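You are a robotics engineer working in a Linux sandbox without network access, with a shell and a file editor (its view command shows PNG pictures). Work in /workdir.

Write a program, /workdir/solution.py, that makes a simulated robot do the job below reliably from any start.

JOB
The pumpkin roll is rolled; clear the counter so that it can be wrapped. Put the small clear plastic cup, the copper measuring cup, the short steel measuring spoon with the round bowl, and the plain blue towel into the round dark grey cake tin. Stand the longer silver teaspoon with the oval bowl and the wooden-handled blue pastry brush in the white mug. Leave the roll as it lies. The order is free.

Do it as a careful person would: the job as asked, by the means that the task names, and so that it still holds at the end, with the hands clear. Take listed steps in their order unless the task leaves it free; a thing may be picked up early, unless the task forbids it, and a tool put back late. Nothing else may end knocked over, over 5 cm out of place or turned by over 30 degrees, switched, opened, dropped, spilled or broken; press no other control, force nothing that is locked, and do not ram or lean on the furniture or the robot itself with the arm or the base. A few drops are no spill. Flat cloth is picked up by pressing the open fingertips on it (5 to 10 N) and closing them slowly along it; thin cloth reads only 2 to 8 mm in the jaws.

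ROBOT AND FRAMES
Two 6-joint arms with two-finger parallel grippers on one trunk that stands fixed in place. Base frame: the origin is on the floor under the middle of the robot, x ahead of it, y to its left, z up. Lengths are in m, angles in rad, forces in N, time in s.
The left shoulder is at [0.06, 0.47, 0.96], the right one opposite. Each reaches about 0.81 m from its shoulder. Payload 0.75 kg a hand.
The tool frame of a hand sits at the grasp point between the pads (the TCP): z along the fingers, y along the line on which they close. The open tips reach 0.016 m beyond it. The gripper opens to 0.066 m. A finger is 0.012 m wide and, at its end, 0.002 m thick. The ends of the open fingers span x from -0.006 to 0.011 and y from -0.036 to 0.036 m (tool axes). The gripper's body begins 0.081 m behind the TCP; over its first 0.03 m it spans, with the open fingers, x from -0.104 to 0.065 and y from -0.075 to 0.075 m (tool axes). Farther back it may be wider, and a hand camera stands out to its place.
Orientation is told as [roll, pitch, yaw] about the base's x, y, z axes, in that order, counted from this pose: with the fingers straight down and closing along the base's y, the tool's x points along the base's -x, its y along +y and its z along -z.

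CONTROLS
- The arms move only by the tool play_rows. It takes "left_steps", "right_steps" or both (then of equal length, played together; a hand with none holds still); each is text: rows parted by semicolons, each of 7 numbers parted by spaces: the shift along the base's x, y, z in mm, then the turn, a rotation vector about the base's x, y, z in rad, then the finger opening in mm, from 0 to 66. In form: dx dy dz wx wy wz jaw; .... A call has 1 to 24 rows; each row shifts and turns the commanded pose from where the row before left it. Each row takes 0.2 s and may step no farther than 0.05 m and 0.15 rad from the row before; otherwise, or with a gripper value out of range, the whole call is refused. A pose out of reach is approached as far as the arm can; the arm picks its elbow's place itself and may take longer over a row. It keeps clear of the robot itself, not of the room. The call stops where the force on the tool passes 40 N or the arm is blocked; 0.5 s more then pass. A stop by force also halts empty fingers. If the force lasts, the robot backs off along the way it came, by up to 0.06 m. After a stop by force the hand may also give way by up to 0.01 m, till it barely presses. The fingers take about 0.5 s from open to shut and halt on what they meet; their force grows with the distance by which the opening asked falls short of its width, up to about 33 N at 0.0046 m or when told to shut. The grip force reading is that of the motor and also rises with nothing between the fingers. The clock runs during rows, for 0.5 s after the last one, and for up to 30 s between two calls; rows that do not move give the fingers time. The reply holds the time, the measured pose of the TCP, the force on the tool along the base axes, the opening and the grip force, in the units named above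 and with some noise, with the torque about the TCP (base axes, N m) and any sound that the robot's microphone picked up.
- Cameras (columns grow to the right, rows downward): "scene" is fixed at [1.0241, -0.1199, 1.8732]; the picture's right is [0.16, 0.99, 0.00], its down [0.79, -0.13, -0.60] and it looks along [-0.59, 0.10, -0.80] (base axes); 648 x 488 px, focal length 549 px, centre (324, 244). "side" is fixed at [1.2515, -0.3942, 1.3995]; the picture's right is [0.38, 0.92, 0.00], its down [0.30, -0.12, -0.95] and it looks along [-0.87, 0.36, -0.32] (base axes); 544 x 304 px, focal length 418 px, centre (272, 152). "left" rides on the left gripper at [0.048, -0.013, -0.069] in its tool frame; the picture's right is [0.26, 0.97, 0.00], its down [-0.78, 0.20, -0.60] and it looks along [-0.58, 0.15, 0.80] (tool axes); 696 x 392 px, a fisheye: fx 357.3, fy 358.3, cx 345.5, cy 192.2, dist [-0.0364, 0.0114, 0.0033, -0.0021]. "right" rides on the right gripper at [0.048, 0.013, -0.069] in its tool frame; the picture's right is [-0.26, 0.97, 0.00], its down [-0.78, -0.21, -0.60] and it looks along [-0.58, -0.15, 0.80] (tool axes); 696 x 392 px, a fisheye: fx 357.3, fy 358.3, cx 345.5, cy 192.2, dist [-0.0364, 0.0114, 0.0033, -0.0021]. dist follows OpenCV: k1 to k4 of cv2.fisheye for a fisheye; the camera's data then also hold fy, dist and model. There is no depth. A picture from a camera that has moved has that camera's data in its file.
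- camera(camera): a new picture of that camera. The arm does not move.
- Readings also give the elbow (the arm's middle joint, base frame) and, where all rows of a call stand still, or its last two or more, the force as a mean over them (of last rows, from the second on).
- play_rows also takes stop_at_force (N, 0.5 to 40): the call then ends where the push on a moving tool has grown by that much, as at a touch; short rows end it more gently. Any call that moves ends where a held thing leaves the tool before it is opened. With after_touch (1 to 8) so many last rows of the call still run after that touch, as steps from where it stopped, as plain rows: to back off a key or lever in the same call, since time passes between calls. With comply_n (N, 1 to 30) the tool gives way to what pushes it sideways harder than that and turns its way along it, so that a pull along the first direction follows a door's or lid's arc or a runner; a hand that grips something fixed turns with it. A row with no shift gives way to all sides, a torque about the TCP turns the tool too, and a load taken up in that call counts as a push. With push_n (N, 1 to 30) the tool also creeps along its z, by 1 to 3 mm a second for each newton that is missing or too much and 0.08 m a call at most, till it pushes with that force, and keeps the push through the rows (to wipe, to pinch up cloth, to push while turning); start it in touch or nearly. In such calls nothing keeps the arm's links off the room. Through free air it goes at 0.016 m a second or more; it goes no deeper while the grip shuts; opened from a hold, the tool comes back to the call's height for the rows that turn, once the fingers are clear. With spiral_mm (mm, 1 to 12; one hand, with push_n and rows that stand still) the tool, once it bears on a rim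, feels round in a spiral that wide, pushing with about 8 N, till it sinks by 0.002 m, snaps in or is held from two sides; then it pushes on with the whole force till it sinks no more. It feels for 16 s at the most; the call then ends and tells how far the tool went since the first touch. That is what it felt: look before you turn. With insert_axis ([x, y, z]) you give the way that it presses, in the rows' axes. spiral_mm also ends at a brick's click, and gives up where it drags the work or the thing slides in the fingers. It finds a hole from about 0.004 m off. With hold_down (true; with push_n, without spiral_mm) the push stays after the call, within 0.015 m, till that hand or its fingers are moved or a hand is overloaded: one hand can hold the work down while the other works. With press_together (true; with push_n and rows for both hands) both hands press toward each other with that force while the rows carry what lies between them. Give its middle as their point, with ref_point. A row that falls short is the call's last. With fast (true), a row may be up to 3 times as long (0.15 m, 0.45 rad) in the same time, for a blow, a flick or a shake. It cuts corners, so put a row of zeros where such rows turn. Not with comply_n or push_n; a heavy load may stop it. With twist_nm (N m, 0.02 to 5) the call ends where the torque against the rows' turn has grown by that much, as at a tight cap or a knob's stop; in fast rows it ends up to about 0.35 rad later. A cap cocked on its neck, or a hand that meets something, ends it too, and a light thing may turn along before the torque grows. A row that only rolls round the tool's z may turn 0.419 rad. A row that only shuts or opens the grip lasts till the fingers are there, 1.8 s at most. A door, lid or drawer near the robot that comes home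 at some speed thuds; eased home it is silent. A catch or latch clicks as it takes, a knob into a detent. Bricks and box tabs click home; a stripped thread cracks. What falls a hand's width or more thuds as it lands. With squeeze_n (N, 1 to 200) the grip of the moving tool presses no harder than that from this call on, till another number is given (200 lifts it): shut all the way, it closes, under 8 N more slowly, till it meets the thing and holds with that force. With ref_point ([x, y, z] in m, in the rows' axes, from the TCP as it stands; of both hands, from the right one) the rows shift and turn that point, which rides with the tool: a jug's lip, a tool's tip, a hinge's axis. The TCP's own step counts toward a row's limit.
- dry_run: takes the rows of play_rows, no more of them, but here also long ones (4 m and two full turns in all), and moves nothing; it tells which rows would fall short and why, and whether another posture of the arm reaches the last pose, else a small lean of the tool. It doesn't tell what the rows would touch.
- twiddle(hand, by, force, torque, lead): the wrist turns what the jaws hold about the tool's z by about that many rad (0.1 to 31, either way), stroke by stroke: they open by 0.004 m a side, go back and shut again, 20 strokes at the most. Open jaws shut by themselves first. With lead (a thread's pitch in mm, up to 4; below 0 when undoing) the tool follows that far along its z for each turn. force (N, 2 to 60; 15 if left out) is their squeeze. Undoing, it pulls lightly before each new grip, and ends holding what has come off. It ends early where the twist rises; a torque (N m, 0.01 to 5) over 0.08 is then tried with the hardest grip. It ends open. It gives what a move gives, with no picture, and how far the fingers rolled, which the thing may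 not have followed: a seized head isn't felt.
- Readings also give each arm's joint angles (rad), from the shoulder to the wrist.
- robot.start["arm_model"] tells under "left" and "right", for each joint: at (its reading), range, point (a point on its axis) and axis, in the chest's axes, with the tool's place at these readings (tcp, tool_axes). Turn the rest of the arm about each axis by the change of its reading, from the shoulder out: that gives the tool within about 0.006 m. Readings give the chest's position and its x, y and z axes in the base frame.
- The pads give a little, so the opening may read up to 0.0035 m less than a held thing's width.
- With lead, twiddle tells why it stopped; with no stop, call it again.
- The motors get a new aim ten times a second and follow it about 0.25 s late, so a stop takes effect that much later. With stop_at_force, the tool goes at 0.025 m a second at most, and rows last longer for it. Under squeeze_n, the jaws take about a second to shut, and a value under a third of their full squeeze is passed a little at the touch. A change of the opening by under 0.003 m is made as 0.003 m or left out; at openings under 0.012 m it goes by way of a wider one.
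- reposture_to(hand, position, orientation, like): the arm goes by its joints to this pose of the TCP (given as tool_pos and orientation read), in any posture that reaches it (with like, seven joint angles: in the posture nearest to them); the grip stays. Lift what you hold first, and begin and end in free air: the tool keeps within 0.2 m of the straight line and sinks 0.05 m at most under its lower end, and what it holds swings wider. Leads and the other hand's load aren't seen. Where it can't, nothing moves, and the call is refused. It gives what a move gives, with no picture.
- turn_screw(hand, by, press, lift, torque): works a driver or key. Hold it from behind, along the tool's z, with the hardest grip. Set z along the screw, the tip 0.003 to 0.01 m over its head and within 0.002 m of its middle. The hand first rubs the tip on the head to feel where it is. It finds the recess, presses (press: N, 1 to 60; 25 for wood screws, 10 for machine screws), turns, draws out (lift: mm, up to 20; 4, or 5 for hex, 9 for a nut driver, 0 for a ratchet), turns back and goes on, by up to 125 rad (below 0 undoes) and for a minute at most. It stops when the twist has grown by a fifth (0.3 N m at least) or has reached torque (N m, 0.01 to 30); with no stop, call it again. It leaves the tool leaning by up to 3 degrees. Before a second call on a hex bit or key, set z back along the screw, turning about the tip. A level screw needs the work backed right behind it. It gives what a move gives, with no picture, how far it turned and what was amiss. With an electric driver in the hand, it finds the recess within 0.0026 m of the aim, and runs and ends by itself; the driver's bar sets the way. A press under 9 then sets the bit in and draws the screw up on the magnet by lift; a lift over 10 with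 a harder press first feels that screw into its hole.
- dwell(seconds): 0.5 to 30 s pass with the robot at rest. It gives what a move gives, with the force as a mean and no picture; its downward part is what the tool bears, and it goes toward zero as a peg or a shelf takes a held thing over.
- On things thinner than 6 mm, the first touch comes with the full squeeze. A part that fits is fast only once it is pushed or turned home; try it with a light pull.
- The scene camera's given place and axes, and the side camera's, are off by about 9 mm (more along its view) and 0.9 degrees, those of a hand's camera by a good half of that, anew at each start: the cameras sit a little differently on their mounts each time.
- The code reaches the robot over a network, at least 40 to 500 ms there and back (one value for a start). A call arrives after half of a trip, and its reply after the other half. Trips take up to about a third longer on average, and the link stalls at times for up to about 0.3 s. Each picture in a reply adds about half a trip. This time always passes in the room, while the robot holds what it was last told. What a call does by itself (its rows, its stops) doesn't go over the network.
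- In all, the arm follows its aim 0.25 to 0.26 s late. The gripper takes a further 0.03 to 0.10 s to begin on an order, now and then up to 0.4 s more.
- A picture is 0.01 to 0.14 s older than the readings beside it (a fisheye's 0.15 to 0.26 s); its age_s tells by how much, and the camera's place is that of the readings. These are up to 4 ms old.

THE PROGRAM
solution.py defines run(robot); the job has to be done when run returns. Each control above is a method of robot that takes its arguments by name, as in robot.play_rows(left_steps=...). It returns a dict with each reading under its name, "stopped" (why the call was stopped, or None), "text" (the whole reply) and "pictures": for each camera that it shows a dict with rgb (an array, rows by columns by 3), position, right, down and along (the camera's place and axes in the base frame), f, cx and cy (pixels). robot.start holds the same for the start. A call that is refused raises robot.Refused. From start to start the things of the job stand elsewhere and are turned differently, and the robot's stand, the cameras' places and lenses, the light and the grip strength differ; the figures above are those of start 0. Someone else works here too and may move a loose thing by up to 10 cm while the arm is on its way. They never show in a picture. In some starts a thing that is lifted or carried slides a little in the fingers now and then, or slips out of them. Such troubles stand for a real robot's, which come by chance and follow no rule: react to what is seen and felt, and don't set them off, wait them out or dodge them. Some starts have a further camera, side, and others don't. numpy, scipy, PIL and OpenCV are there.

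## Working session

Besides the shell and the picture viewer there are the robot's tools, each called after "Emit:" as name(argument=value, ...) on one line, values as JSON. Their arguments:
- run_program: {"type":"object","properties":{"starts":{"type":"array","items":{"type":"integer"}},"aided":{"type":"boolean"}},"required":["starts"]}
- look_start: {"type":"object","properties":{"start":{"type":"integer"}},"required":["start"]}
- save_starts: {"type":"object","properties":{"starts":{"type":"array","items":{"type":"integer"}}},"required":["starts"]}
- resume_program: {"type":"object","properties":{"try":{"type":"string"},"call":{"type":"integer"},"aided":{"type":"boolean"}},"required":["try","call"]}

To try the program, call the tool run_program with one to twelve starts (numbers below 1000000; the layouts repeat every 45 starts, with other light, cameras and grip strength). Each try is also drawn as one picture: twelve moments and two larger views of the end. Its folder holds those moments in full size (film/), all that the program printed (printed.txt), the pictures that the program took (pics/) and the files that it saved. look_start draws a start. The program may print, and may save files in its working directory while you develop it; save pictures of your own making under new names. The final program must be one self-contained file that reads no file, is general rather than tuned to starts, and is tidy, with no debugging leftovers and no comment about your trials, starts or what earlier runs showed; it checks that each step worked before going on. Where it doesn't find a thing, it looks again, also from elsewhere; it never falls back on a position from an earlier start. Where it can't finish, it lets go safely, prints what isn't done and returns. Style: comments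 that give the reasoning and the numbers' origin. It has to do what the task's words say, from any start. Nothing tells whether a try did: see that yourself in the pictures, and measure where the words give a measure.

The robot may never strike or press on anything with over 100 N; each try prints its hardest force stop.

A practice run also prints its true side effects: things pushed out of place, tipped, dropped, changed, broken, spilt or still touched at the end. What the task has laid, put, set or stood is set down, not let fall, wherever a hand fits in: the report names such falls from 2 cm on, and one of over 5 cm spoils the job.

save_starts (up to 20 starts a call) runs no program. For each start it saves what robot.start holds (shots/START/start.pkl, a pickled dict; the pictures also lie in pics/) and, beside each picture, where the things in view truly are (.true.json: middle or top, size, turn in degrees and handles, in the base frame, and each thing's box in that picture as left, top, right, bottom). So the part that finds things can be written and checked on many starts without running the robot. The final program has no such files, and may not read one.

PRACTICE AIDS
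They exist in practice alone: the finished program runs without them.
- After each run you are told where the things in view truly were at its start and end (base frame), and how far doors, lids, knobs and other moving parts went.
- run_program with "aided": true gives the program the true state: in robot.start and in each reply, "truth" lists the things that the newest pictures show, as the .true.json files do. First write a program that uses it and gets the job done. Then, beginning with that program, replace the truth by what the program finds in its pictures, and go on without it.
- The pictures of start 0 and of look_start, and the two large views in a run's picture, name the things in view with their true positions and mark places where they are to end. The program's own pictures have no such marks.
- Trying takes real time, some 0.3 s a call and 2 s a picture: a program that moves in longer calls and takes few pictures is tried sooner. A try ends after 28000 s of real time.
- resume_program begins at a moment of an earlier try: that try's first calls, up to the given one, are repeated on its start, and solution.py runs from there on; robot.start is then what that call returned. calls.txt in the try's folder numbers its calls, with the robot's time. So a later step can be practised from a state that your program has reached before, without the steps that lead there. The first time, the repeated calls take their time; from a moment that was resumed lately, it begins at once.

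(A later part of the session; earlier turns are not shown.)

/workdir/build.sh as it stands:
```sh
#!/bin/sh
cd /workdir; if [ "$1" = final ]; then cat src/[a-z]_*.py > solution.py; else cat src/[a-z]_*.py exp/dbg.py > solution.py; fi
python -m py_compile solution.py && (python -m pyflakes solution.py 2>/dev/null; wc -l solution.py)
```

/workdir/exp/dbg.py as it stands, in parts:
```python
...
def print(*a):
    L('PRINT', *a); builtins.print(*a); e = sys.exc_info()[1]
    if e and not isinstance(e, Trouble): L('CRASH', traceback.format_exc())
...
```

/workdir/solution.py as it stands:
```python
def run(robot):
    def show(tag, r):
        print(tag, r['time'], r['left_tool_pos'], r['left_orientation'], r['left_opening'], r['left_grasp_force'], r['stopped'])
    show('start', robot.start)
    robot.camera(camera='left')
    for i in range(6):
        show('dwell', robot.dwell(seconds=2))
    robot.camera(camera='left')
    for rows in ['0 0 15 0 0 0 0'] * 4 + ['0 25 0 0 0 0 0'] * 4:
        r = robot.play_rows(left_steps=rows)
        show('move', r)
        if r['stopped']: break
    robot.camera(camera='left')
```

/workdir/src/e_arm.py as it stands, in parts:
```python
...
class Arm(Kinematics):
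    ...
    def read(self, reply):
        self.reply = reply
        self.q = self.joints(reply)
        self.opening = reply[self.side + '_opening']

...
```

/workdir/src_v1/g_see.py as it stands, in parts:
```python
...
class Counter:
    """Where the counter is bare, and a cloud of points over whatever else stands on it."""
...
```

```bash
cd /workdir; for r in 030_start6 033_start39 037_start105 039_start118 042_start128; do echo == $r; grep -m1 "search 1[0-9] cake tin" runs/$r/out.txt | cut -c1-170; grep -m1 -B3 -A22 "left the tool" runs/$r/out.txt | grep -v "check \|locate \|PRINT" | cut -c1-190 | head -16; done
```

```text
== 030_start6
[ 50   91s]   search 15 cake tin [496.  197.  947.5] yaw 0 rest 0 sc 0.44 seen 1.69 ['0.10', '0.07'] TRUE@50 [505. 200. 947.] {'yaw': 90.0, 'tilt': 0} 1s
[ 66  150s]   shut opening 48.3 grip 6.5
[ 67  152s]   lifted opening 48.3
[ 67  152s]   drop tilt 33 roll 10 cost 1.4 open 65 [545.7 180.2 944.7] lean 18 end 1
[ 68  156s] STOPPED stopped in row 9 (left hand): the held thing left the tool; the commanded pose is now the measured one time: 156.3 left_tool_pos: [0.5425, 0.1815, 1.0871] left_orientatio
[ 68  156s] SOUND thud
[ 68  156s]   let go at opening 20.6
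[ 69  158s] === stow clear cup
[ 72  162s]   search 1 clear cup [ 721.5 -374.5  926.5] yaw 62 rest 0 sc 0.37 seen 0.17 ['0.26', '0.26'] TRUE@72 [458. 185. 930.] {'yaw': -4.0, 'tilt': 0} 1s
[ 79  174s]   search 3 clear cup [ 865.5 -325.5  929.8] yaw 75 rest 2 sc 0.42 seen 0.24 ['0.29', '0.24'] TRUE@79 [458. 185. 930.] {'yaw': -4.0, 'tilt': 0} 1s
[ 89  195s]   search 3 clear cup [521.  307.  929.7] yaw 268 rest 7 sc 0.12 seen 0.26 ['0.06'] TRUE@89 [458. 185. 930.] {'yaw': -4.0, 'tilt': 0} 1s
[ 89  195s]   search 3 clear cup [458.  184.5 930.5] yaw 177 rest 1 sc 0.58 seen 1.51 ['0.24', '0.16'] TRUE@89 [458. 185. 930.] {'yaw': -4.0, 'tilt': 0} 1s
[ 89  195s] === trial 0
[ 97  214s]   search 3 copper cup [610. -30. 925.] yaw 79 rest 0 sc 0.59 seen 2.17 [] TRUE@97 [618. -21. 925.] {'yaw': 78.0, 'tilt': 180} 1s
[ 97  214s] TRIAL 0 copper cup [610. -30. 925.] yaw 79 rest 0 sc 0.59 seen 2.17 tilt 51 roll 3 cost 3.9 open 66
[105  229s]   reach miss [-0.1  1.1  4.4] turn [-0.2  0.   0. ] F [-24.2  18.6   3.2]
[106  230s]   shut opening 53.9 grip 7.3
== 033_start39
[ 51   95s]   search 15 cake tin [455.  247.5 947.5] yaw 0 rest 0 sc 0.45 seen 1.24 ['0.09', '0.07'] TRUE@51 [455. 250. 947.] {'yaw': 90.0, 'tilt': 0} 1s
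[ 66  150s]   shut opening 45.6 grip 8.0
[ 69  154s]   lifted opening 45.2
[ 69  154s]   drop tilt 17 roll -6 cost 1.6 open 60 [486.1 207.2 942.6] lean 14 end 1
[ 70  158s] STOPPED stopped in row 7 (left hand): the held thing left the tool; the commanded pose is now the measured one time: 158.3 left_tool_pos: [0.4798, 0.2118, 1.0982] left_orientatio
[ 70  158s] SOUND thud
[ 70  158s]   let go at opening 0.0
[ 71  160s] === stow clear cup
[ 74  166s]   search 1 clear cup [783.5 180.  929.7] yaw 206 rest 5 sc 0.23 seen 0.37 ['0.23', '0.22'] TRUE@74 [483. 268. 930.] {'yaw': -77.0, 'tilt': 180} 1s
[ 81  177s]   search 3  [] TRUE@81 [483. 268. 930.] {'yaw': -77.0, 'tilt': 180} 0s
[ 81  177s]   search 3 clear cup [483.  261.  930.5] yaw 103 rest 0 sc 0.66 seen 2.02 [] TRUE@81 [483. 268. 930.] {'yaw': -77.0, 'tilt': 180} 0s
[ 81  177s] === stow copper cup
[ 88  189s]   search 3 copper cup [565.   19.5 925. ] yaw 77 rest 0 sc 0.62 seen 2.12 [] TRUE@88 [568.  29. 925.] {'yaw': 78.0, 'tilt': 180} 1s
[ 88  189s] direct 4.4 ('left', 'tilt 40 roll -1 cost 1.9 open 66', 'x 0.000', 'drop', 'tilt 30 roll -1 cost 2.5 open 66') 1s
[ 96  206s]   reach miss [2.5 0.7 3.8] turn [-0.1 -0.4  0.3] F [-12.6  11.8   6.5]
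[ 97  208s]   shut opening 54.7 grip 6.4
[100  213s]   lifted opening 54.0
== 037_start105
[ 50   88s]   search 15 cake tin [460.  148.  947.5] yaw 0 rest 0 sc 0.50 seen 1.71 ['0.09', '0.07'] TRUE@50 [455. 150. 947.] {'yaw': 90.0, 'tilt': 0} 1s
[ 77  179s]   shut opening 47.1 grip 6.1
[ 80  184s]   lifted opening 46.8
[ 80  184s]   drop tilt 32 roll 5 cost 1.4 open 65 [499.7 111.8 942. ] lean 20 end 1
[ 81  188s] STOPPED stopped in row 7 (left hand): the held thing left the tool; the commanded pose is now the measured one time: 187.9 left_tool_pos: [0.4974, 0.107, 1.0653] left_orientation
[ 81  188s] SOUND thud
[ 81  188s]   let go at opening 0.0
[ 82  189s] === stow clear cup
[ 85  193s]   search 1 clear cup [470.5  14.5 929.7] yaw 177 rest 5 sc 0.49 seen 0.37 ['0.29', '0.18'] TRUE@85 [470.  15. 927.] {'yaw': -15.0, 'tilt': 80} 1s
[ 93  208s]   search 3 clear cup [477.   13.  929.7] yaw 260 rest 5 sc 0.62 seen 1.48 [] TRUE@93 [470.  15. 927.] {'yaw': -15.0, 'tilt': 80} 0s
[ 93  208s] direct inf None 2s
[ 96  219s] relay 6.5 ('right', 'tilt 46 roll 10 cost 3.4 open 66', 'clear cup [352.8 -16.9 929.7] yaw -86 rest 5') 7s
[103  236s]   reach miss [3.1 0.3 3. ] turn [-0.1 -0.2 -0.6] F [3.5 1.7 5.5]
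[104  238s]   shut opening 42.8 grip 7.7
[107  243s]   lifted opening 41.8
[111  249s]   reach miss [ 2.7 -1.  -1. ] turn [-0.3 -0.3 -0. ] F [3.2 1.6 5.9]
[111  249s]   let go at opening 41.8
== 039_start118
[ 50   89s]   search 15 cake tin [509.  296.5 947.5] yaw 0 rest 0 sc 0.49 seen 1.40 ['0.10', '0.08'] TRUE@50 [505. 300. 947.] {'yaw': 90.0, 'tilt': 0} 1s
[ 65  144s]   shut opening 46.8 grip 6.6
[ 68  149s]   lifted opening 46.5
[ 68  149s]   drop tilt 17 roll -5 cost 1.6 open 61 [544.  261.1 943.9] lean 17 end 1
[ 69  153s] STOPPED stopped in row 6 (left hand): the held thing left the tool; the commanded pose is now the measured one time: 152.6 left_tool_pos: [0.5513, 0.2255, 1.0658] left_orientatio
[ 69  153s]   let go at opening 0.0
[ 70  154s] === stow clear cup
[ 73  159s]   search 1 clear cup [528.5 164.5 929.6] yaw 54 rest 6 sc 0.47 seen 0.31 ['0.37', '0.29'] TRUE@73 [522. 169. 930.] {'yaw': -34.0, 'tilt': 78} 1s
[ 80  172s]   search 3 clear cup [529.  163.5 929.8] yaw 57 rest 8 sc 0.57 seen 1.72 [] TRUE@80 [522. 169. 930.] {'yaw': -34.0, 'tilt': 78} 1s
[ 80  172s]   search 3 copper cup [715.5  74.  925. ] yaw 72 rest 0 sc 0.40 seen 1.10 [] TRUE@80 [717.  83. 925.] {'yaw': 78.0, 'tilt': 180} 0s
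[ 82  180s]   search 1 copper cup [715.5  74.  925. ] yaw 184 rest 0 sc 0.33 seen 0.41 ['0.27', '0.20'] TRUE@82 [717.  83. 925.] {'yaw': 78.0, 'tilt': 180} 1s
[ 90  195s]   search 3 copper cup [716.5  73.5 925. ] yaw 77 rest 0 sc 0.58 seen 2.11 [] TRUE@90 [717.  83. 925.] {'yaw': 78.0, 'tilt': 180} 1s
[ 90  195s] direct 8.3 ('left', 'tilt 47 roll -8 cost 6.9 open 64', 'x 0.000', 'drop', 'tilt 30 roll -5 cost 1.5 open 56') 1s
[ 98  214s]   reach miss [ 0.4  1.3 -1.5] turn [0.2 0.7 0. ] F [-1.  -0.9  4.5]
[ 99  216s]   shut opening 53.6 grip 6.7
[101  219s]   let go at opening 64.8
[102  220s] === stow clear cup
== 042_start128
[ 50  102s]   search 15 cake tin [454.5 244.  947.5] yaw 0 rest 0 sc 0.45 seen 2.02 ['0.12', '0.10'] TRUE@50 [455. 250. 947.] {'yaw': 90.0, 'tilt': 0} 1s
[ 64  162s]   reach miss [ 1.9 -1.8  5.3] turn [-0.7 -0.9 -0.2] F [ 5.8 -4.1  6.9]
[ 65  165s]   shut opening 44.4 grip 6.1
[ 68  170s] STOPPED stopped in row 4 (left hand): the held thing left the tool; the commanded pose is now the measured one time: 170.0 left_tool_pos: [0.5337, 0.0816, 0.9731] left_orientatio
[ 68  170s]   let go at opening 14.4
[ 69  171s] === stow clear cup
[ 72  178s]   search 1 clear cup [527.   92.  929.8] yaw 289 rest 2 sc 0.53 seen 0.47 ['0.35', '0.35'] TRUE@72 [532.  98. 936.] {'yaw': 173.0, 'tilt': 80} 1s
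[ 80  194s]   search 3 clear cup [527.5  92.5 929.6] yaw 292 rest 6 sc 0.73 seen 2.22 ['0.08'] TRUE@80 [532.  98. 936.] {'yaw': 173.0, 'tilt': 80} 1s
[ 80  194s] direct 3.9 ('left', 'tilt 21 roll 3 cost 2.2 open 64', 'x 0.000', 'drop', 'tilt 14 roll 2 cost 1.7 open 56') 1s
[ 88  217s]   reach miss [ 0.1  0.3 -1.6] turn [-0.2  0.2  0. ] F [ 1.5 -0.4  5.4]
[ 89  219s]   shut opening 41.5 grip 6.9
[ 92  225s]   lifted opening 41.0
[ 92  225s]   drop tilt 15 roll 2 cost 1.7 open 56 [470.5 196.7 937.4] lean 40 end 1
[ 98  236s]   reach miss [ 0.8  0.4 -0.7] turn [-0.2  0.2  0.3] F [ 3.6 -2.5  7.1]
[ 98  236s]   let go at opening 41.0
[105  246s]   search 2 clear cup [468.5 195.5 933.8] yaw 289 rest 8 sc 0.49 seen 1.30 [] TRUE@105 [471. 198. 940.] {'yaw': 142.0, 'tilt': 79} 0s
[105  246s] === stow copper cup
```

```bash
cd /workdir; ls runs/044_start141/pics runs/044_start141/film; python - <<'E'
import cv2,glob,numpy as np
fs=sorted(glob.glob('/workdir/runs/044_start141/pics/*left.png'))[-3:]
print(fs)
cv2.imwrite('/tmp/m.png',np.hstack([cv2.imread(f)[60:392,120:600] for f in fs]))
E
```

```text
runs/044_start141/film:
00_0s.png
01_13s.png
02_28s.png
03_40s.png
04_52s.png
05_68s.png
06_82s.png
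07_94s.png
08_133s.png
09_150s.png
10_170s.png
11_190s.png

runs/044_start141/pics:
090_left.json
090_left.png
099_left.json
099_left.png
108_left.json
108_left.png
['/workdir/runs/044_start141/pics/090_left.png', '/workdir/runs/044_start141/pics/099_left.png', '/workdir/runs/044_start141/pics/108_left.png']
```

View /tmp/m.png

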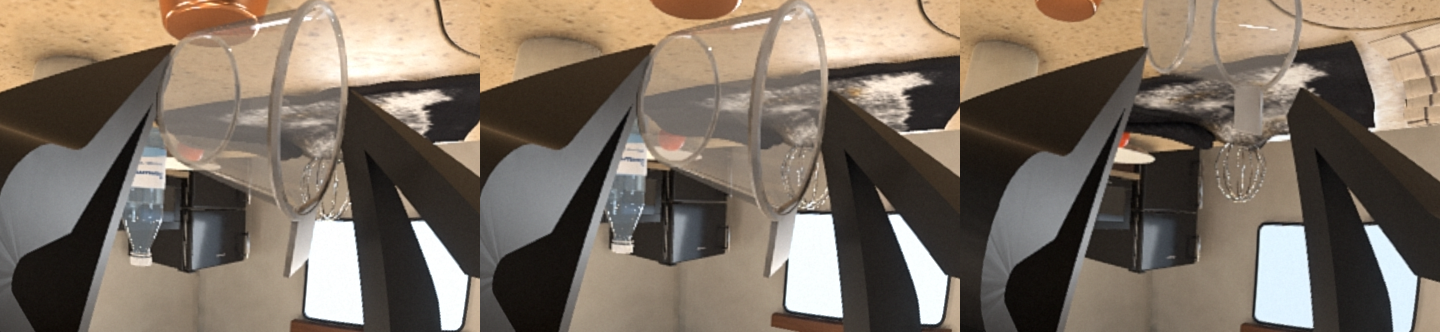

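```bash
cd /workdir; cat > t_slip.py <<'E'
import glob,re,sys,collections
rows=[]
for f in sorted(glob.glob('runs/0[2-9]*/out.txt')):
    if int(f[5:8])<31: continue
    L=open(f).read().split('\n'); cur=''; ev=None
    for i,l in enumerate(L):
        if '=== ' in l: cur=l.split('=== ')[1]; ev=None
        if 'direct ' in l or 'relay ' in l: g=(re.findall(r"tilt -?\d+ roll -?\d+ cost [\d.]+",l) or [''])[0]
        if 'shut opening' in l and cur.startswith('stow'):
            ev=dict(run=f[5:-8],kind=cur[5:],g=g,shut=float(l.split('opening')[1].split()[0]),res='?',lift=None); rows.append(ev)
        if ev and 'lifted opening' in l: ev['lift']=float(l.split('opening')[1])
        if ev and ev['res']=='?':
            if 'STOPPED' in l: ev['res']='SLIP' if 'left the tool' in l else 'stop'
            elif 'PRINT' in l and ('missed' in l or 'slides' in l or 'slipped' in l): ev['res']=l.split('PRINT the ')[1][:30]
            elif 'let go' in l: ev['res']='ok'; ev['end']=float(l.split('opening')[1])
for kind in sorted({r['kind'] for r in rows}):
    R=[r for r in rows if r['kind']==kind]
    print(kind,len(R),dict(collections.Counter(r['res'] for r in R)))
print(' '.join('%.1f%s'%(r['shut'],{'ok':'','SLIP':'*'}.get(r['res'],'?')) for r in sorted((r for r in rows if r['kind']=='clear cup'),key=lambda r:r['shut'])))
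c=collections.Counter(r['run'] for r in rows if r['res']=='SLIP'); print(c, len({r['run'] for r in rows}))
E
python t_slip.py; echo 'def run(robot): robot.dwell(seconds=2)' > solution.py
```

```text
clear cup 81 {'ok': 73, 'SLIP': 6, 'clear cup slides in the finger': 1, 'fingers missed the clear cup': 1}
copper cup 89 {'ok': 73, 'stop': 3, 'SLIP': 4, 'copper cup slides in the finge': 9}
measuring spoon 75 {'ok': 71, 'SLIP': 1, 'fingers missed the measuring s': 2, 'measuring spoon slides in the ': 1}
pastry brush 108 {'ok': 103, 'fingers missed the pastry brus': 2, 'SLIP': 3}
teaspoon 124 {'ok': 105, 'fingers missed the teaspoon': 10, 'SLIP': 4, 'teaspoon slides in the fingers': 4, 'stop': 1}
22.8 22.9 22.9 23.1 23.1 23.3 26.6 37.2 40.0 40.5 40.9 41.2 41.4 41.5 41.6 41.6 41.8 41.8 41.9 42.1 42.5? 42.8 43.3 44.4* 44.5 44.6 45.4 45.5 45.6 45.6 45.6* 45.6 45.6 45.7 45.8 45.9 46.0 46.0 46.2 46.5 46.6 46.8* 46.8 46.9 46.9 47.0 47.1* 47.2 47.2 47.3 47.3 47.5 47.5 47.7 47.8 47.9 48.0 48.0 48.1 48.1 48.1 48.3 48.3 48.4 48.4 48.5 48.5 48.6 48.6* 48.6 48.6* 48.7 48.8 48.9 49.0 49.1 49.3 49.4 49.9 53.6? 53.9
Counter({'039_start118': 2, '042_start127': 2, '042_start128': 2, '043_start141': 2, '033_start39': 1, '034_start6': 1, '035_start30': 1, '036_start102': 1, '036_start111': 1, '037_start105': 1, '039_start119': 1, '040_start116': 1, '040_start124': 1, '043_start147': 1}) 65
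```

Emit:
resume_program(try="033_start39", call=71, aided=true)

```text
start 39: the program ran to its end; ended at 163 s after 1 calls; force stops 0; side effects: clear cup was dropped, not set down; small clear cup was let fall 15 cm into its place; picture: runs/045_start39/film.png
truly, at the start (base frame, m): small clear cup middle [0.545, 0.067, 0.936], turned 132.0 degrees; cake tin middle [0.455, 0.25, 0.947], turned 90.0 degrees; copper measuring cup middle [0.568, 0.029, 0.925], turned 78.0 degrees; steel measuring spoon middle [0.45, 0.084, 0.917], turned 90.0 degrees; plain tea towel middle [0.469, 0.46, 0.912], its own corners [[0.571, 0.379, 0.91], [0.572, 0.385, 0.912], [0.564, 0.383, 0.914], [0.562, 0.381, 0.916]], 26% lying open; teaspoon middle [0.348, 0.08, 0.917], turned -31.0 degrees; mug middle [0.551, -0.2, 0.957], turned -27.0 degrees; pastry brush middle [0.38, -0.04, 0.916], turned 180.0 degrees; dial middle [0.51, -0.36, 0.958], turned to 0.0 degrees (shut 0.0, open 355.0); kitchen timer middle [0.51, -0.36, 0.927], turned 100.0 degrees; kitchen scale middle [0.59, -0.51, 0.919], turned 90.0 degrees; kitchen scale tare button middle [0.676, -0.455, 0.929], slid to -0.0 (shut 0.0, open 0.002); left sink cover middle [0.57, 0.257, 0.903], turned 90.0 degrees
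truly, at the end (base frame, m): small clear cup middle [0.483, 0.268, 0.93], turned -77.0 degrees; cake tin middle [0.455, 0.25, 0.947], turned 90.0 degrees; copper measuring cup middle [0.568, 0.029, 0.925], turned 78.0 degrees; steel measuring spoon middle [0.45, 0.084, 0.917], turned 90.0 degrees; plain tea towel middle [0.469, 0.46, 0.912], its own corners [[0.571, 0.379, 0.91], [0.572, 0.385, 0.912], [0.564, 0.383, 0.914], [0.562, 0.381, 0.916]], 26% lying open; teaspoon middle [0.348, 0.08, 0.917], turned -31.0 degrees; mug middle [0.551, -0.2, 0.957], turned -27.0 degrees; pastry brush middle [0.38, -0.04, 0.916], turned 180.0 degrees; left sink cover middle [0.57, 0.257, 0.903], turned 90.0 degrees; dial middle [0.51, -0.36, 0.958], turned to 0.0 degrees (shut 0.0, open 355.0); kitchen timer middle [0.51, -0.36, 0.927], turned 100.0 degrees; right sink cover middle [0.57, 0.553, 0.903], turned 90.0 degrees; kitchen scale middle [0.59, -0.51, 0.919], turned 90.0 degrees; stand mixer speed dial middle [0.575, -0.717, 1.198], turned to 0.0 degrees (shut 0.0, open 120.0); pumpkin roll middle [0.48, 0.631, 0.945]
truly, parts that move: dial turns from 0 (shut) to 355 (open) degrees: 0 at the start, 0 to 0 on the way, 0 at the end; kitchen scale tare button slides from 0 (shut) to 2 (open) mm: -0 at the start, -0 to -0 on the way, -0 at the end; stand mixer speed dial turns from 0 (shut) to 120 (open) degrees: 0 at the start, 0 to 0 on the way, 0 at the end
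```

Emit:
resume_program(try="037_start105", call=82, aided=true)

```text
start 105: the program ran to its end; ended at 192 s after 1 calls; force stops 0; side effects: clear cup was dropped, not set down; small clear cup was let fall 12 cm into its place; picture: runs/046_start105/film.png
truly, at the start (base frame, m): small clear cup middle [0.545, -0.032, 0.936], turned 132.0 degrees; cake tin middle [0.455, 0.15, 0.947], turned 90.0 degrees; copper measuring cup middle [0.568, -0.071, 0.925], turned 78.0 degrees; steel measuring spoon middle [0.45, -0.016, 0.917], turned 90.0 degrees; plain tea towel middle [0.469, 0.36, 0.912], its own corners [[0.571, 0.279, 0.91], [0.572, 0.285, 0.912], [0.564, 0.284, 0.914], [0.562, 0.281, 0.916]], 26% lying open; teaspoon middle [0.35, -0.07, 0.917], turned -180.0 degrees; mug middle [0.566, -0.212, 0.957], turned -152.0 degrees; pastry brush middle [0.38, -0.14, 0.916], turned -180.0 degrees; pumpkin roll middle [0.48, 0.532, 0.945]; steel handled bowl middle [0.428, 0.701, 0.984], turned -110.0 degrees; right sink cover middle [0.569, 0.453, 0.903], turned 90.0 degrees; dial middle [0.51, -0.46, 0.958], turned to 0.0 degrees (shut 0.0, open 355.0); kitchen timer middle [0.51, -0.46, 0.927], turned 100.0 degrees
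truly, at the end (base frame, m): small clear cup middle [0.47, 0.015, 0.927], turned -15.0 degrees; cake tin middle [0.455, 0.15, 0.947], turned 90.0 degrees; copper measuring cup middle [0.568, -0.071, 0.925], turned 78.0 degrees; steel measuring spoon middle [0.449, -0.016, 0.917], turned 94.0 degrees; plain tea towel middle [0.469, 0.36, 0.912], its own corners [[0.571, 0.279, 0.91], [0.572, 0.285, 0.912], [0.564, 0.284, 0.914], [0.562, 0.281, 0.916]], 26% lying open; teaspoon middle [0.35, -0.07, 0.917], turned -180.0 degrees; mug middle [0.566, -0.212, 0.957], turned -152.0 degrees; pastry brush middle [0.38, -0.14, 0.916], turned -180.0 degrees; left sink cover middle [0.569, 0.157, 0.903], turned 90.0 degrees; dial middle [0.51, -0.46, 0.958], turned to 0.0 degrees (shut 0.0, open 355.0); kitchen timer middle [0.51, -0.46, 0.927], turned 100.0 degrees; right sink cover middle [0.569, 0.453, 0.903], turned 90.0 degrees; pumpkin roll middle [0.48, 0.532, 0.945]; kitchen scale middle [0.59, -0.61, 0.919], turned 90.0 degrees; pill vial cap middle [0.7, -0.4, 0.984], turned 90.0 degrees
truly, parts that move: dial turns from 0 (shut) to 355 (open) degrees: 0 at the start, 0 to 0 on the way, 0 at the end
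```

```bash
cd /workdir; ./build.sh
```

```text
2402 solution.py
```

Emit:
run_program(starts=[148,149,150,151,153,154,201], aided=true)

```text
start 148: the program ran to its end; ended at 914 s after 440 calls; force stops 0; side effects: measuring spoon was dropped, not set down; steel measuring spoon was let fall 13 cm into its place; picture: runs/047_start148/film.png
truly, at the start (base frame, m): small clear cup middle [0.595, 0.067, 0.936], turned 132.0 degrees; cake tin middle [0.505, 0.25, 0.947], turned 90.0 degrees; copper measuring cup middle [0.618, 0.029, 0.925], turned 78.0 degrees; steel measuring spoon middle [0.5, 0.084, 0.917], turned 90.0 degrees; plain tea towel middle [0.519, 0.46, 0.912], its own corners [[0.621, 0.379, 0.91], [0.622, 0.385, 0.912], [0.614, 0.383, 0.914], [0.612, 0.381, 0.916]], 26% lying open; teaspoon middle [0.4, 0.03, 0.917], turned -180.0 degrees; mug middle [0.665, -0.164, 0.957], turned -17.0 degrees; pastry brush middle [0.43, -0.04, 0.916], turned 180.0 degrees; dial middle [0.56, -0.36, 0.958], turned to 0.0 degrees (shut 0.0, open 355.0); pumpkin roll middle [0.53, 0.631, 0.945]; kitchen timer middle [0.56, -0.36, 0.927], turned 100.0 degrees; stand mixer speed dial middle [0.625, -0.717, 1.198], turned to 0.0 degrees (shut 0.0, open 120.0); kitchen scale middle [0.64, -0.51, 0.919], turned 90.0 degrees; right sink cover middle [0.62, 0.553, 0.903], turned 90.0 degrees; steel handled bowl middle [0.478, 0.8, 0.984], turned -110.0 degrees
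truly, at the end (base frame, m): small clear cup middle [0.526, 0.208, 0.932], turned 35.0 degrees; cake tin middle [0.505, 0.25, 0.947], turned 90.0 degrees; copper measuring cup middle [0.527, 0.291, 0.929], turned -174.0 degrees; steel measuring spoon middle [0.453, 0.203, 0.917], turned -42.0 degrees; plain tea towel middle [0.511, 0.241, 0.941], its own corners [[0.515, 0.182, 0.917], [0.572, 0.182, 0.914], [0.571, 0.183, 0.916], [0.565, 0.181, 0.921]], 13% lying open; teaspoon middle [0.672, -0.146, 0.984], turned -164.0 degrees; mug middle [0.665, -0.164, 0.957], turned -17.0 degrees; pastry brush middle [0.614, -0.156, 1.017], turned -1.0 degrees; dial middle [0.56, -0.36, 0.958], turned to 0.0 degrees (shut 0.0, open 355.0); kitchen timer middle [0.56, -0.36, 0.927], turned 100.0 degrees; pumpkin roll middle [0.53, 0.631, 0.945]; right sink cover middle [0.62, 0.553, 0.903], turned 90.0 degrees; kitchen scale middle [0.64, -0.51, 0.919], turned 90.0 degrees; left sink cover middle [0.62, 0.257, 0.903], turned 90.0 degrees
truly, parts that move: dial turns from 0 (shut) to 355 (open) degrees: 0 at the start, 0 to 0 on the way, 0 at the end; stand mixer speed dial turns from 0 (shut) to 120 (open) degrees: 0 at the start, 0 to 0 on the way, 0 at the end; kitchen scale tare button slides from 0 (shut) to 2 (open) mm: -0 at the start, -0 to -0 on the way, -0 at the end; tap lever turns from 0 (shut) to 55 (open) degrees: 0 at the start, 0 to 0 on the way, 0 at the end
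the left arm stopped: stopped in row 7 (left hand): the held thing left the tool; the commanded pose is now the measured one
the left arm stopped: stopped in row 14 (left hand): the held thing left the tool; the commanded pose is now the measured one
the measuring spoon is hard to get at, and has to wait
no way to take the measuring spoon to the cake tin
no way to take the measuring spoon to the cake tin
The counter is cleared.

start 149: the program ran to its end; ended at 745 s after 333 calls; force stops 0; side effects: none; picture: runs/047_start149/film.png
truly, at the start (base frame, m): small clear cup middle [0.595, 0.167, 0.936], turned 132.0 degrees; cake tin middle [0.505, 0.35, 0.947], turned 90.0 degrees; copper measuring cup middle [0.618, 0.129, 0.925], turned 78.0 degrees; steel measuring spoon middle [0.5, 0.184, 0.917], turned 90.0 degrees; plain tea towel middle [0.519, 0.56, 0.912], its own corners [[0.621, 0.479, 0.91], [0.622, 0.485, 0.912], [0.614, 0.483, 0.914], [0.612, 0.481, 0.916]], 26% lying open; teaspoon middle [0.408, 0.161, 0.917], turned -111.0 degrees; mug middle [0.536, -0.038, 0.957], turned 164.0 degrees; pastry brush middle [0.43, 0.06, 0.916], turned 180.0 degrees; stand mixer speed dial middle [0.625, -0.617, 1.198], turned to 0.0 degrees (shut 0.0, open 120.0); dial middle [0.56, -0.26, 0.958], turned to 0.0 degrees (shut 0.0, open 355.0); kitchen timer middle [0.56, -0.26, 0.927], turned 100.0 degrees; kitchen scale middle [0.64, -0.41, 0.919], turned 90.0 degrees; left sink cover middle [0.62, 0.357, 0.903], turned 90.0 degrees
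truly, at the end (base frame, m): small clear cup middle [0.564, 0.313, 0.931], turned 116.0 degrees; cake tin middle [0.505, 0.35, 0.947], turned 90.0 degrees; copper measuring cup middle [0.492, 0.398, 0.929], turned -155.0 degrees; steel measuring spoon middle [0.481, 0.313, 0.917], turned -17.0 degrees; plain tea towel middle [0.514, 0.352, 0.932], its own corners [[0.566, 0.417, 0.914], [0.558, 0.421, 0.914], [0.549, 0.428, 0.914], [0.541, 0.436, 0.927]], 13% lying open; teaspoon middle [0.564, -0.065, 0.983], turned 121.0 degrees; mug middle [0.536, -0.038, 0.957], turned 164.0 degrees; pastry brush middle [0.563, -0.071, 1.013], turned 116.0 degrees; dial middle [0.56, -0.26, 0.958], turned to 0.0 degrees (shut 0.0, open 355.0); kitchen timer middle [0.56, -0.26, 0.927], turned 100.0 degrees; stand mixer speed dial middle [0.625, -0.617, 1.198], turned to 0.0 degrees (shut 0.0, open 120.0); left sink cover middle [0.62, 0.357, 0.903], turned 90.0 degrees; kitchen scale middle [0.64, -0.41, 0.919], turned 90.0 degrees; pumpkin roll middle [0.53, 0.731, 0.945]
truly, parts that move: stand mixer speed dial turns from 0 (shut) to 120 (open) degrees: 0 at the start, 0 to 0 on the way, 0 at the end; dial turns from 0 (shut) to 355 (open) degrees: 0 at the start, 0 to 0 on the way, 0 at the end; kitchen scale tare button slides from 0 (shut) to 2 (open) mm: -0 at the start, -0 to -0 on the way, -0 at the end; tap lever turns from 0 (shut) to 55 (open) degrees: 0 at the start, 0 to 0 on the way, 0 at the end
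no longer in its place: copper cup
The counter is cleared.

start 150: the program ran to its end; ended at 831 s after 345 calls; force stops 0; side effects: none; picture: runs/047_start150/film.png
truly, at the start (base frame, m): small clear cup middle [0.545, -0.033, 0.936], turned 132.0 degrees; cake tin middle [0.455, 0.15, 0.947], turned 90.0 degrees; copper measuring cup middle [0.568, -0.071, 0.925], turned 78.0 degrees; steel measuring spoon middle [0.45, -0.016, 0.917], turned 90.0 degrees; plain tea towel middle [0.469, 0.36, 0.912], its own corners [[0.571, 0.279, 0.91], [0.572, 0.285, 0.912], [0.564, 0.283, 0.914], [0.562, 0.281, 0.916]], 26% lying open; teaspoon middle [0.35, -0.07, 0.917], turned -180.0 degrees; mug middle [0.566, -0.212, 0.957], turned -152.0 degrees; pastry brush middle [0.38, -0.14, 0.916], turned 180.0 degrees; pumpkin roll middle [0.48, 0.531, 0.945]; steel handled bowl middle [0.428, 0.7, 0.984], turned -110.0 degrees; right sink cover middle [0.57, 0.453, 0.903], turned 90.0 degrees
truly, at the end (base frame, m): small clear cup middle [0.504, 0.103, 0.934], turned 155.0 degrees; cake tin middle [0.454, 0.152, 0.947], turned 90.0 degrees; copper measuring cup middle [0.481, 0.19, 0.929], turned 55.0 degrees; steel measuring spoon middle [0.419, 0.144, 0.917], turned -33.0 degrees; plain tea towel middle [0.452, 0.145, 0.946], its own corners [[0.45, 0.216, 0.918], [0.437, 0.208, 0.915], [0.391, 0.205, 0.915], [0.395, 0.213, 0.915]], 11% lying open; teaspoon middle [0.594, -0.259, 0.983], turned -171.0 degrees; mug middle [0.553, -0.271, 0.957], turned -154.0 degrees; pastry brush middle [0.599, -0.268, 1.009], turned 176.0 degrees; pumpkin roll middle [0.48, 0.531, 0.945]; dial middle [0.51, -0.46, 0.958], turned to 0.0 degrees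 (shut 0.0, open 355.0); kitchen timer middle [0.51, -0.46, 0.927], turned 100.0 degrees; steel handled bowl middle [0.428, 0.7, 0.984], turned -110.0 degrees; right sink cover middle [0.57, 0.453, 0.903], turned 90.0 degrees; kitchen scale middle [0.59, -0.61, 0.919], turned 90.0 degrees; pill vial cap middle [0.7, -0.4, 0.984], turned 90.0 degrees
truly, parts that move: dial turns from 0 (shut) to 355 (open) degrees: 0 at the start, 0 to 0 on the way, 0 at the end; kitchen scale tare button slides from 0 (shut) to 2 (open) mm: -0 at the start, -0 to -0 on the way, -0 at the end; tap lever turns from 0 (shut) to 55 (open) degrees: 0 at the start, 0 to 0 on the way, 0 at the end
the fingers did not get to the clear cup
the left arm stopped: stopped in row 12 (left hand): the held thing left the tool; the commanded pose is now the measured one
The counter is cleared.

start 151: the program ran to its end; ended at 609 s after 314 calls; force stops 0; side effects: none; picture: runs/047_start151/film.png
truly, at the start (base frame, m): small clear cup middle [0.595, 0.067, 0.936], turned 132.0 degrees; cake tin middle [0.505, 0.25, 0.947], turned 90.0 degrees; copper measuring cup middle [0.618, 0.029, 0.925], turned 78.0 degrees; steel measuring spoon middle [0.5, 0.084, 0.917], turned 90.0 degrees; plain tea towel middle [0.519, 0.46, 0.912], its own corners [[0.621, 0.379, 0.91], [0.622, 0.385, 0.912], [0.614, 0.383, 0.914], [0.612, 0.381, 0.916]], 26% lying open; teaspoon middle [0.4, 0.03, 0.917], turned -180.0 degrees; mug middle [0.548, -0.151, 0.957], turned -94.0 degrees; pastry brush middle [0.43, -0.04, 0.916], turned 180.0 degrees; dial middle [0.56, -0.36, 0.958], turned to 0.0 degrees (shut 0.0, open 355.0); pumpkin roll middle [0.53, 0.631, 0.945];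 kitchen timer middle [0.56, -0.36, 0.927], turned 100.0 degrees; stand mixer speed dial middle [0.625, -0.717, 1.198], turned to 0.0 degrees (shut 0.0, open 120.0); right sink cover middle [0.62, 0.553, 0.903], turned 90.0 degrees; kitchen scale middle [0.64, -0.51, 0.919], turned 90.0 degrees; steel handled bowl middle [0.478, 0.8, 0.984], turned -110.0 degrees
truly, at the end (base frame, m): small clear cup middle [0.555, 0.219, 0.94], turned 95.0 degrees; cake tin middle [0.505, 0.25, 0.947], turned 90.0 degrees; copper measuring cup middle [0.474, 0.206, 0.929], turned -9.0 degrees; steel measuring spoon middle [0.503, 0.281, 0.917], turned -125.0 degrees; plain tea towel middle [0.505, 0.251, 0.941], its own corners [[0.452, 0.286, 0.915], [0.446, 0.273, 0.915], [0.439, 0.262, 0.915], [0.419, 0.248, 0.926]], 11% lying open; teaspoon middle [0.65, -0.099, 0.983], turned -164.0 degrees; mug middle [0.625, -0.124, 0.957], turned -90.0 degrees; pastry brush middle [0.656, -0.107, 1.008], turned -177.0 degrees; dial middle [0.56, -0.36, 0.958], turned to 0.0 degrees (shut 0.0, open 355.0); kitchen timer middle [0.56, -0.36, 0.927], turned 100.0 degrees; pumpkin roll middle [0.53, 0.631, 0.945]; right sink cover middle [0.62, 0.553, 0.903], turned 90.0 degrees; kitchen scale middle [0.64, -0.51, 0.919], turned 90.0 degrees; left sink cover middle [0.62, 0.257, 0.903], turned 90.0 degrees
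truly, parts that move: dial turns from 0 (shut) to 355 (open) degrees: 0 at the start, 0 to 0 on the way, 0 at the end; stand mixer speed dial turns from 0 (shut) to 120 (open) degrees: 0 at the start, 0 to 0 on the way, 0 at the end; kitchen scale tare button slides from 0 (shut) to 2 (open) mm: -0 at the start, -0 to -0 on the way, -0 at the end; tap lever turns from 0 (shut) to 55 (open) degrees: 0 at the start, 0 to 0 on the way, 0 at the end
The counter is cleared.

start 153: the program ran to its end; ended at 618 s after 296 calls; force stops 0; side effects: none; picture: runs/047_start153/film.png
truly, at the start (base frame, m): small clear cup middle [0.545, 0.067, 0.936], turned 132.0 degrees; cake tin middle [0.455, 0.25, 0.947], turned 90.0 degrees; copper measuring cup middle [0.568, 0.029, 0.925], turned 78.0 degrees; steel measuring spoon middle [0.45, 0.084, 0.917], turned 90.0 degrees; plain tea towel middle [0.469, 0.46, 0.912], its own corners [[0.571, 0.379, 0.91], [0.572, 0.385, 0.912], [0.564, 0.383, 0.914], [0.562, 0.381, 0.916]], 26% lying open; teaspoon middle [0.35, 0.03, 0.917], turned -180.0 degrees; mug middle [0.551, -0.243, 0.957], turned 71.0 degrees; pastry brush middle [0.38, -0.04, 0.916], turned 180.0 degrees; dial middle [0.51, -0.36, 0.958], turned to 0.0 degrees (shut 0.0, open 355.0); kitchen timer middle [0.51, -0.36, 0.927], turned 100.0 degrees; stand mixer speed dial middle [0.575, -0.717, 1.198], turned to 0.0 degrees (shut 0.0, open 120.0); kitchen scale middle [0.59, -0.51, 0.919], turned 90.0 degrees; kitchen scale tare button middle [0.676, -0.455, 0.929], slid to -0.0 (shut 0.0, open 0.002); left sink cover middle [0.57, 0.257, 0.903], turned 90.0 degrees
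truly, at the end (base frame, m): small clear cup middle [0.513, 0.204, 0.938], turned 164.0 degrees; cake tin middle [0.455, 0.25, 0.947], turned 90.0 degrees; copper measuring cup middle [0.473, 0.291, 0.929], turned -168.0 degrees; steel measuring spoon middle [0.401, 0.221, 0.918], turned -53.0 degrees; plain tea towel middle [0.453, 0.249, 0.933], its own corners [[0.495, 0.188, 0.915], [0.497, 0.197, 0.915], [0.493, 0.196, 0.919], [0.491, 0.194, 0.921]], 11% lying open; teaspoon middle [0.567, -0.244, 0.984], turned -144.0 degrees; mug middle [0.551, -0.243, 0.957], turned 71.0 degrees; pastry brush middle [0.575, -0.257, 1.007], turned -174.0 degrees; dial middle [0.51, -0.36, 0.958], turned to 0.0 degrees (shut 0.0, open 355.0); kitchen timer middle [0.51, -0.36, 0.927], turned 100.0 degrees; pumpkin roll middle [0.48, 0.631, 0.945]; right sink cover middle [0.57, 0.553, 0.903], turned 90.0 degrees; kitchen scale middle [0.59, -0.51, 0.919], turned 90.0 degrees; left sink cover middle [0.57, 0.257, 0.903], turned 90.0 degrees; stand mixer speed dial middle [0.575, -0.717, 1.198], turned to 0.0 degrees (shut 0.0, open 120.0)
truly, parts that move: dial turns from 0 (shut) to 355 (open) degrees: 0 at the start, 0 to 0 on the way, 0 at the end; stand mixer speed dial turns from 0 (shut) to 120 (open) degrees: 0 at the start, 0 to 0 on the way, 0 at the end; kitchen scale tare button slides from 0 (shut) to 2 (open) mm: -0 at the start, -0 to -0 on the way, -0 at the end
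The counter is cleared.

start 154: the program ran to its end; ended at 760 s after 340 calls; force stops 0; side effects: none; picture: runs/047_start154/film.png
truly, at the start (base frame, m): small clear cup middle [0.545, -0.033, 0.936], turned 132.0 degrees; cake tin middle [0.455, 0.15, 0.947], turned 90.0 degrees; copper measuring cup middle [0.568, -0.071, 0.925], turned 78.0 degrees; steel measuring spoon middle [0.45, -0.016, 0.917], turned 90.0 degrees; plain tea towel middle [0.469, 0.36, 0.912], its own corners [[0.571, 0.279, 0.91], [0.572, 0.285, 0.912], [0.564, 0.283, 0.914], [0.562, 0.281, 0.916]], 26% lying open; teaspoon middle [0.34, -0.039, 0.917], turned -134.0 degrees; mug middle [0.538, -0.265, 0.957], turned -65.0 degrees; pastry brush middle [0.513, -0.149, 0.916], turned 179.0 degrees; pumpkin roll middle [0.48, 0.531, 0.945]; steel handled bowl middle [0.428, 0.7, 0.984], turned -110.0 degrees; right sink cover middle [0.57, 0.453, 0.903], turned 90.0 degrees
truly, at the end (base frame, m): small clear cup middle [0.51, 0.1, 0.937], turned 164.0 degrees; cake tin middle [0.455, 0.15, 0.947], turned 90.0 degrees; copper measuring cup middle [0.427, 0.105, 0.929], turned -10.0 degrees; steel measuring spoon middle [0.469, 0.183, 0.917], turned -151.0 degrees; plain tea towel middle [0.458, 0.14, 0.938], its own corners [[0.4, 0.179, 0.915], [0.397, 0.167, 0.915], [0.388, 0.154, 0.915], [0.379, 0.144, 0.915]], 12% lying open; teaspoon middle [0.555, -0.249, 0.982], turned -175.0 degrees; mug middle [0.538, -0.265, 0.957], turned -65.0 degrees; pastry brush middle [0.56, -0.257, 1.009], turned 169.0 degrees; pumpkin roll middle [0.48, 0.531, 0.945]; dial middle [0.51, -0.46, 0.958], turned to 0.0 degrees (shut 0.0, open 355.0); kitchen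 timer middle [0.51, -0.46, 0.927], turned 100.0 degrees; steel handled bowl middle [0.428, 0.7, 0.984], turned -110.0 degrees; right sink cover middle [0.57, 0.453, 0.903], turned 90.0 degrees; kitchen scale middle [0.59, -0.61, 0.919], turned 90.0 degrees; pill vial cap middle [0.7, -0.4, 0.984], turned 90.0 degrees
truly, parts that move: dial turns from 0 (shut) to 355 (open) degrees: 0 at the start, 0 to 0 on the way, 0 at the end; kitchen scale tare button slides from 0 (shut) to 2 (open) mm: -0 at the start, -0 to -0 on the way, -0 at the end; tap lever turns from 0 (shut) to 55 (open) degrees: 0 at the start, 0 to 0 on the way, 0 at the end
the copper cup slides in the fingers
The counter is cleared.

start 201: the program ran to its end; ended at 1579 s after 612 calls; force stops 0; side effects: none; picture: runs/047_start201/film.png
truly, at the start (base frame, m): small clear cup middle [0.695, 0.018, 0.936], turned 132.0 degrees; cake tin middle [0.605, 0.2, 0.947], turned 90.0 degrees; copper measuring cup middle [0.718, -0.021, 0.925], turned 78.0 degrees; steel measuring spoon middle [0.6, 0.034, 0.917], turned 90.0 degrees; plain tea towel middle [0.619, 0.41, 0.912], its own corners [[0.721, 0.329, 0.91], [0.722, 0.335, 0.912], [0.714, 0.334, 0.914], [0.712, 0.331, 0.916]], 26% lying open; teaspoon middle [0.458, 0.035, 0.917], turned 90.0 degrees; mug middle [0.721, -0.183, 0.957], turned 121.0 degrees; pastry brush middle [0.53, -0.09, 0.916], turned -180.0 degrees; pumpkin roll middle [0.63, 0.582, 0.945]
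truly, at the end (base frame, m): small clear cup middle [0.581, 0.18, 0.931], turned 1.0 degrees; cake tin middle [0.605, 0.2, 0.947], turned 90.0 degrees; copper measuring cup middle [0.66, 0.178, 0.933], turned 31.0 degrees; steel measuring spoon middle [0.641, 0.193, 0.917], turned 122.0 degrees; plain tea towel middle [0.619, 0.41, 0.912], its own corners [[0.721, 0.329, 0.91], [0.722, 0.335, 0.912], [0.714, 0.334, 0.914], [0.712, 0.331, 0.916]], 26% lying open; teaspoon middle [0.711, -0.214, 0.982], turned 30.0 degrees; mug middle [0.721, -0.183, 0.957], turned 121.0 degrees; pastry brush middle [0.712, -0.219, 1.012], turned 35.0 degrees; pumpkin roll middle [0.63, 0.582, 0.945]; right sink cover middle [0.719, 0.503, 0.903], turned 90.0 degrees; left sink cover middle [0.719, 0.207, 0.903], turned 90.0 degrees; steel handled bowl middle [0.578, 0.751, 0.984], turned -110.0 degrees; dial middle [0.66, -0.41, 0.958], turned to 0.0 degrees (shut 0.0, open 355.0); kitchen timer middle [0.66, -0.41, 0.927], turned 100.0 degrees
truly, parts that move: dial turns from 0 (shut) to 355 (open) degrees: 0 at the start, 0 to 0 on the way, 0 at the end; kitchen scale tare button slides from 0 (shut) to 2 (open) mm: -0 at the start, -0 to -0 on the way, -0 at the end; stand mixer speed dial turns from 0 (shut) to 120 (open) degrees: 0 at the start, 0 to 0 on the way, 0 at the end
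the clear cup is hard to get at, and has to wait
the copper cup is hard to get at, and has to wait
no longer in its place: pastry brush
the left arm stopped: stopped in row 4 (left hand): the held thing left the tool; the commanded pose is now the measured one
the copper cup slides in the fingers
the fingers did not get to the pastry brush
the fingers did not get to the pastry brush
too many pictures
```

```bash
cd /workdir && ls && ls runs | tail -12 && wc -l src/* solution.py
```

```text
__pycache__
build.sh
common.py
dev.py
doreg.py
ed.py
exp
final_v1.py
fitk.py
geo.py
lg.sh
lint.py
mkexp.sh
mont.py
out.txt
pics
reg.py
rp.py
runs
shots
solution.py
src
src_v1
src_v10
src_v2
src_v3
src_v4
src_v5
src_v6
src_v7
src_v8
src_v9
start0
t_b116.py
t_b66.py
t_bench.py
t_bl.py
t_c2.py
t_c3.py
t_c4.py
t_cal.py
t_close.py
t_clut.py
t_col.py
t_cups.py
t_dbg.py
t_drag.py
t_empty.py
t_end.py
t_fall.py
t_find.py
t_hand.py
t_hand2.py
t_hand3.py
t_hd.py
t_hd2.py
t_map.py
t_mc.py
t_mem.py
t_moves.py
t_plan.py
t_rake.py
t_re.py
t_re2.py
t_re3.py
t_ref.py
t_ref2.py
t_ref3.py
t_rel.py
t_replay.py
t_route.py
t_rp1.py
t_sb.py
t_sb2.py
t_sb3.py
t_shape.py
t_slab.py
t_slip.py
t_snag.py
t_snag2.py
t_snag3.py
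t_snag4.py
t_snag5.py
t_st.py
t_st2.py
t_st3.py
t_st4.py
t_stat.py
t_steel.py
t_surv.py
t_tea.py
t_tg.py
t_tin.py
t_tin2.py
t_tin3.py
t_tin4.py
t_tm.py
t_tw.py
t_v.py
t_x.py
tab.py
vw.py
043_start146
043_start147
044_start141
045_start39
046_start105
047_start148
047_start149
047_start150
047_start151
047_start153
047_start154
047_start201
    85 src/a_head.py
    80 src/b_kin.py
   272 src/c_cam.py
    38 src/d_hand.py
   142 src/e_arm.py
   183 src/f_things.py
   337 src/g_see.py
   133 src/h_route.py
   407 src/i_plan.py
   278 src/j_watch.py
   360 src/k_job.py
  2402 solution.py
  4717 total
```

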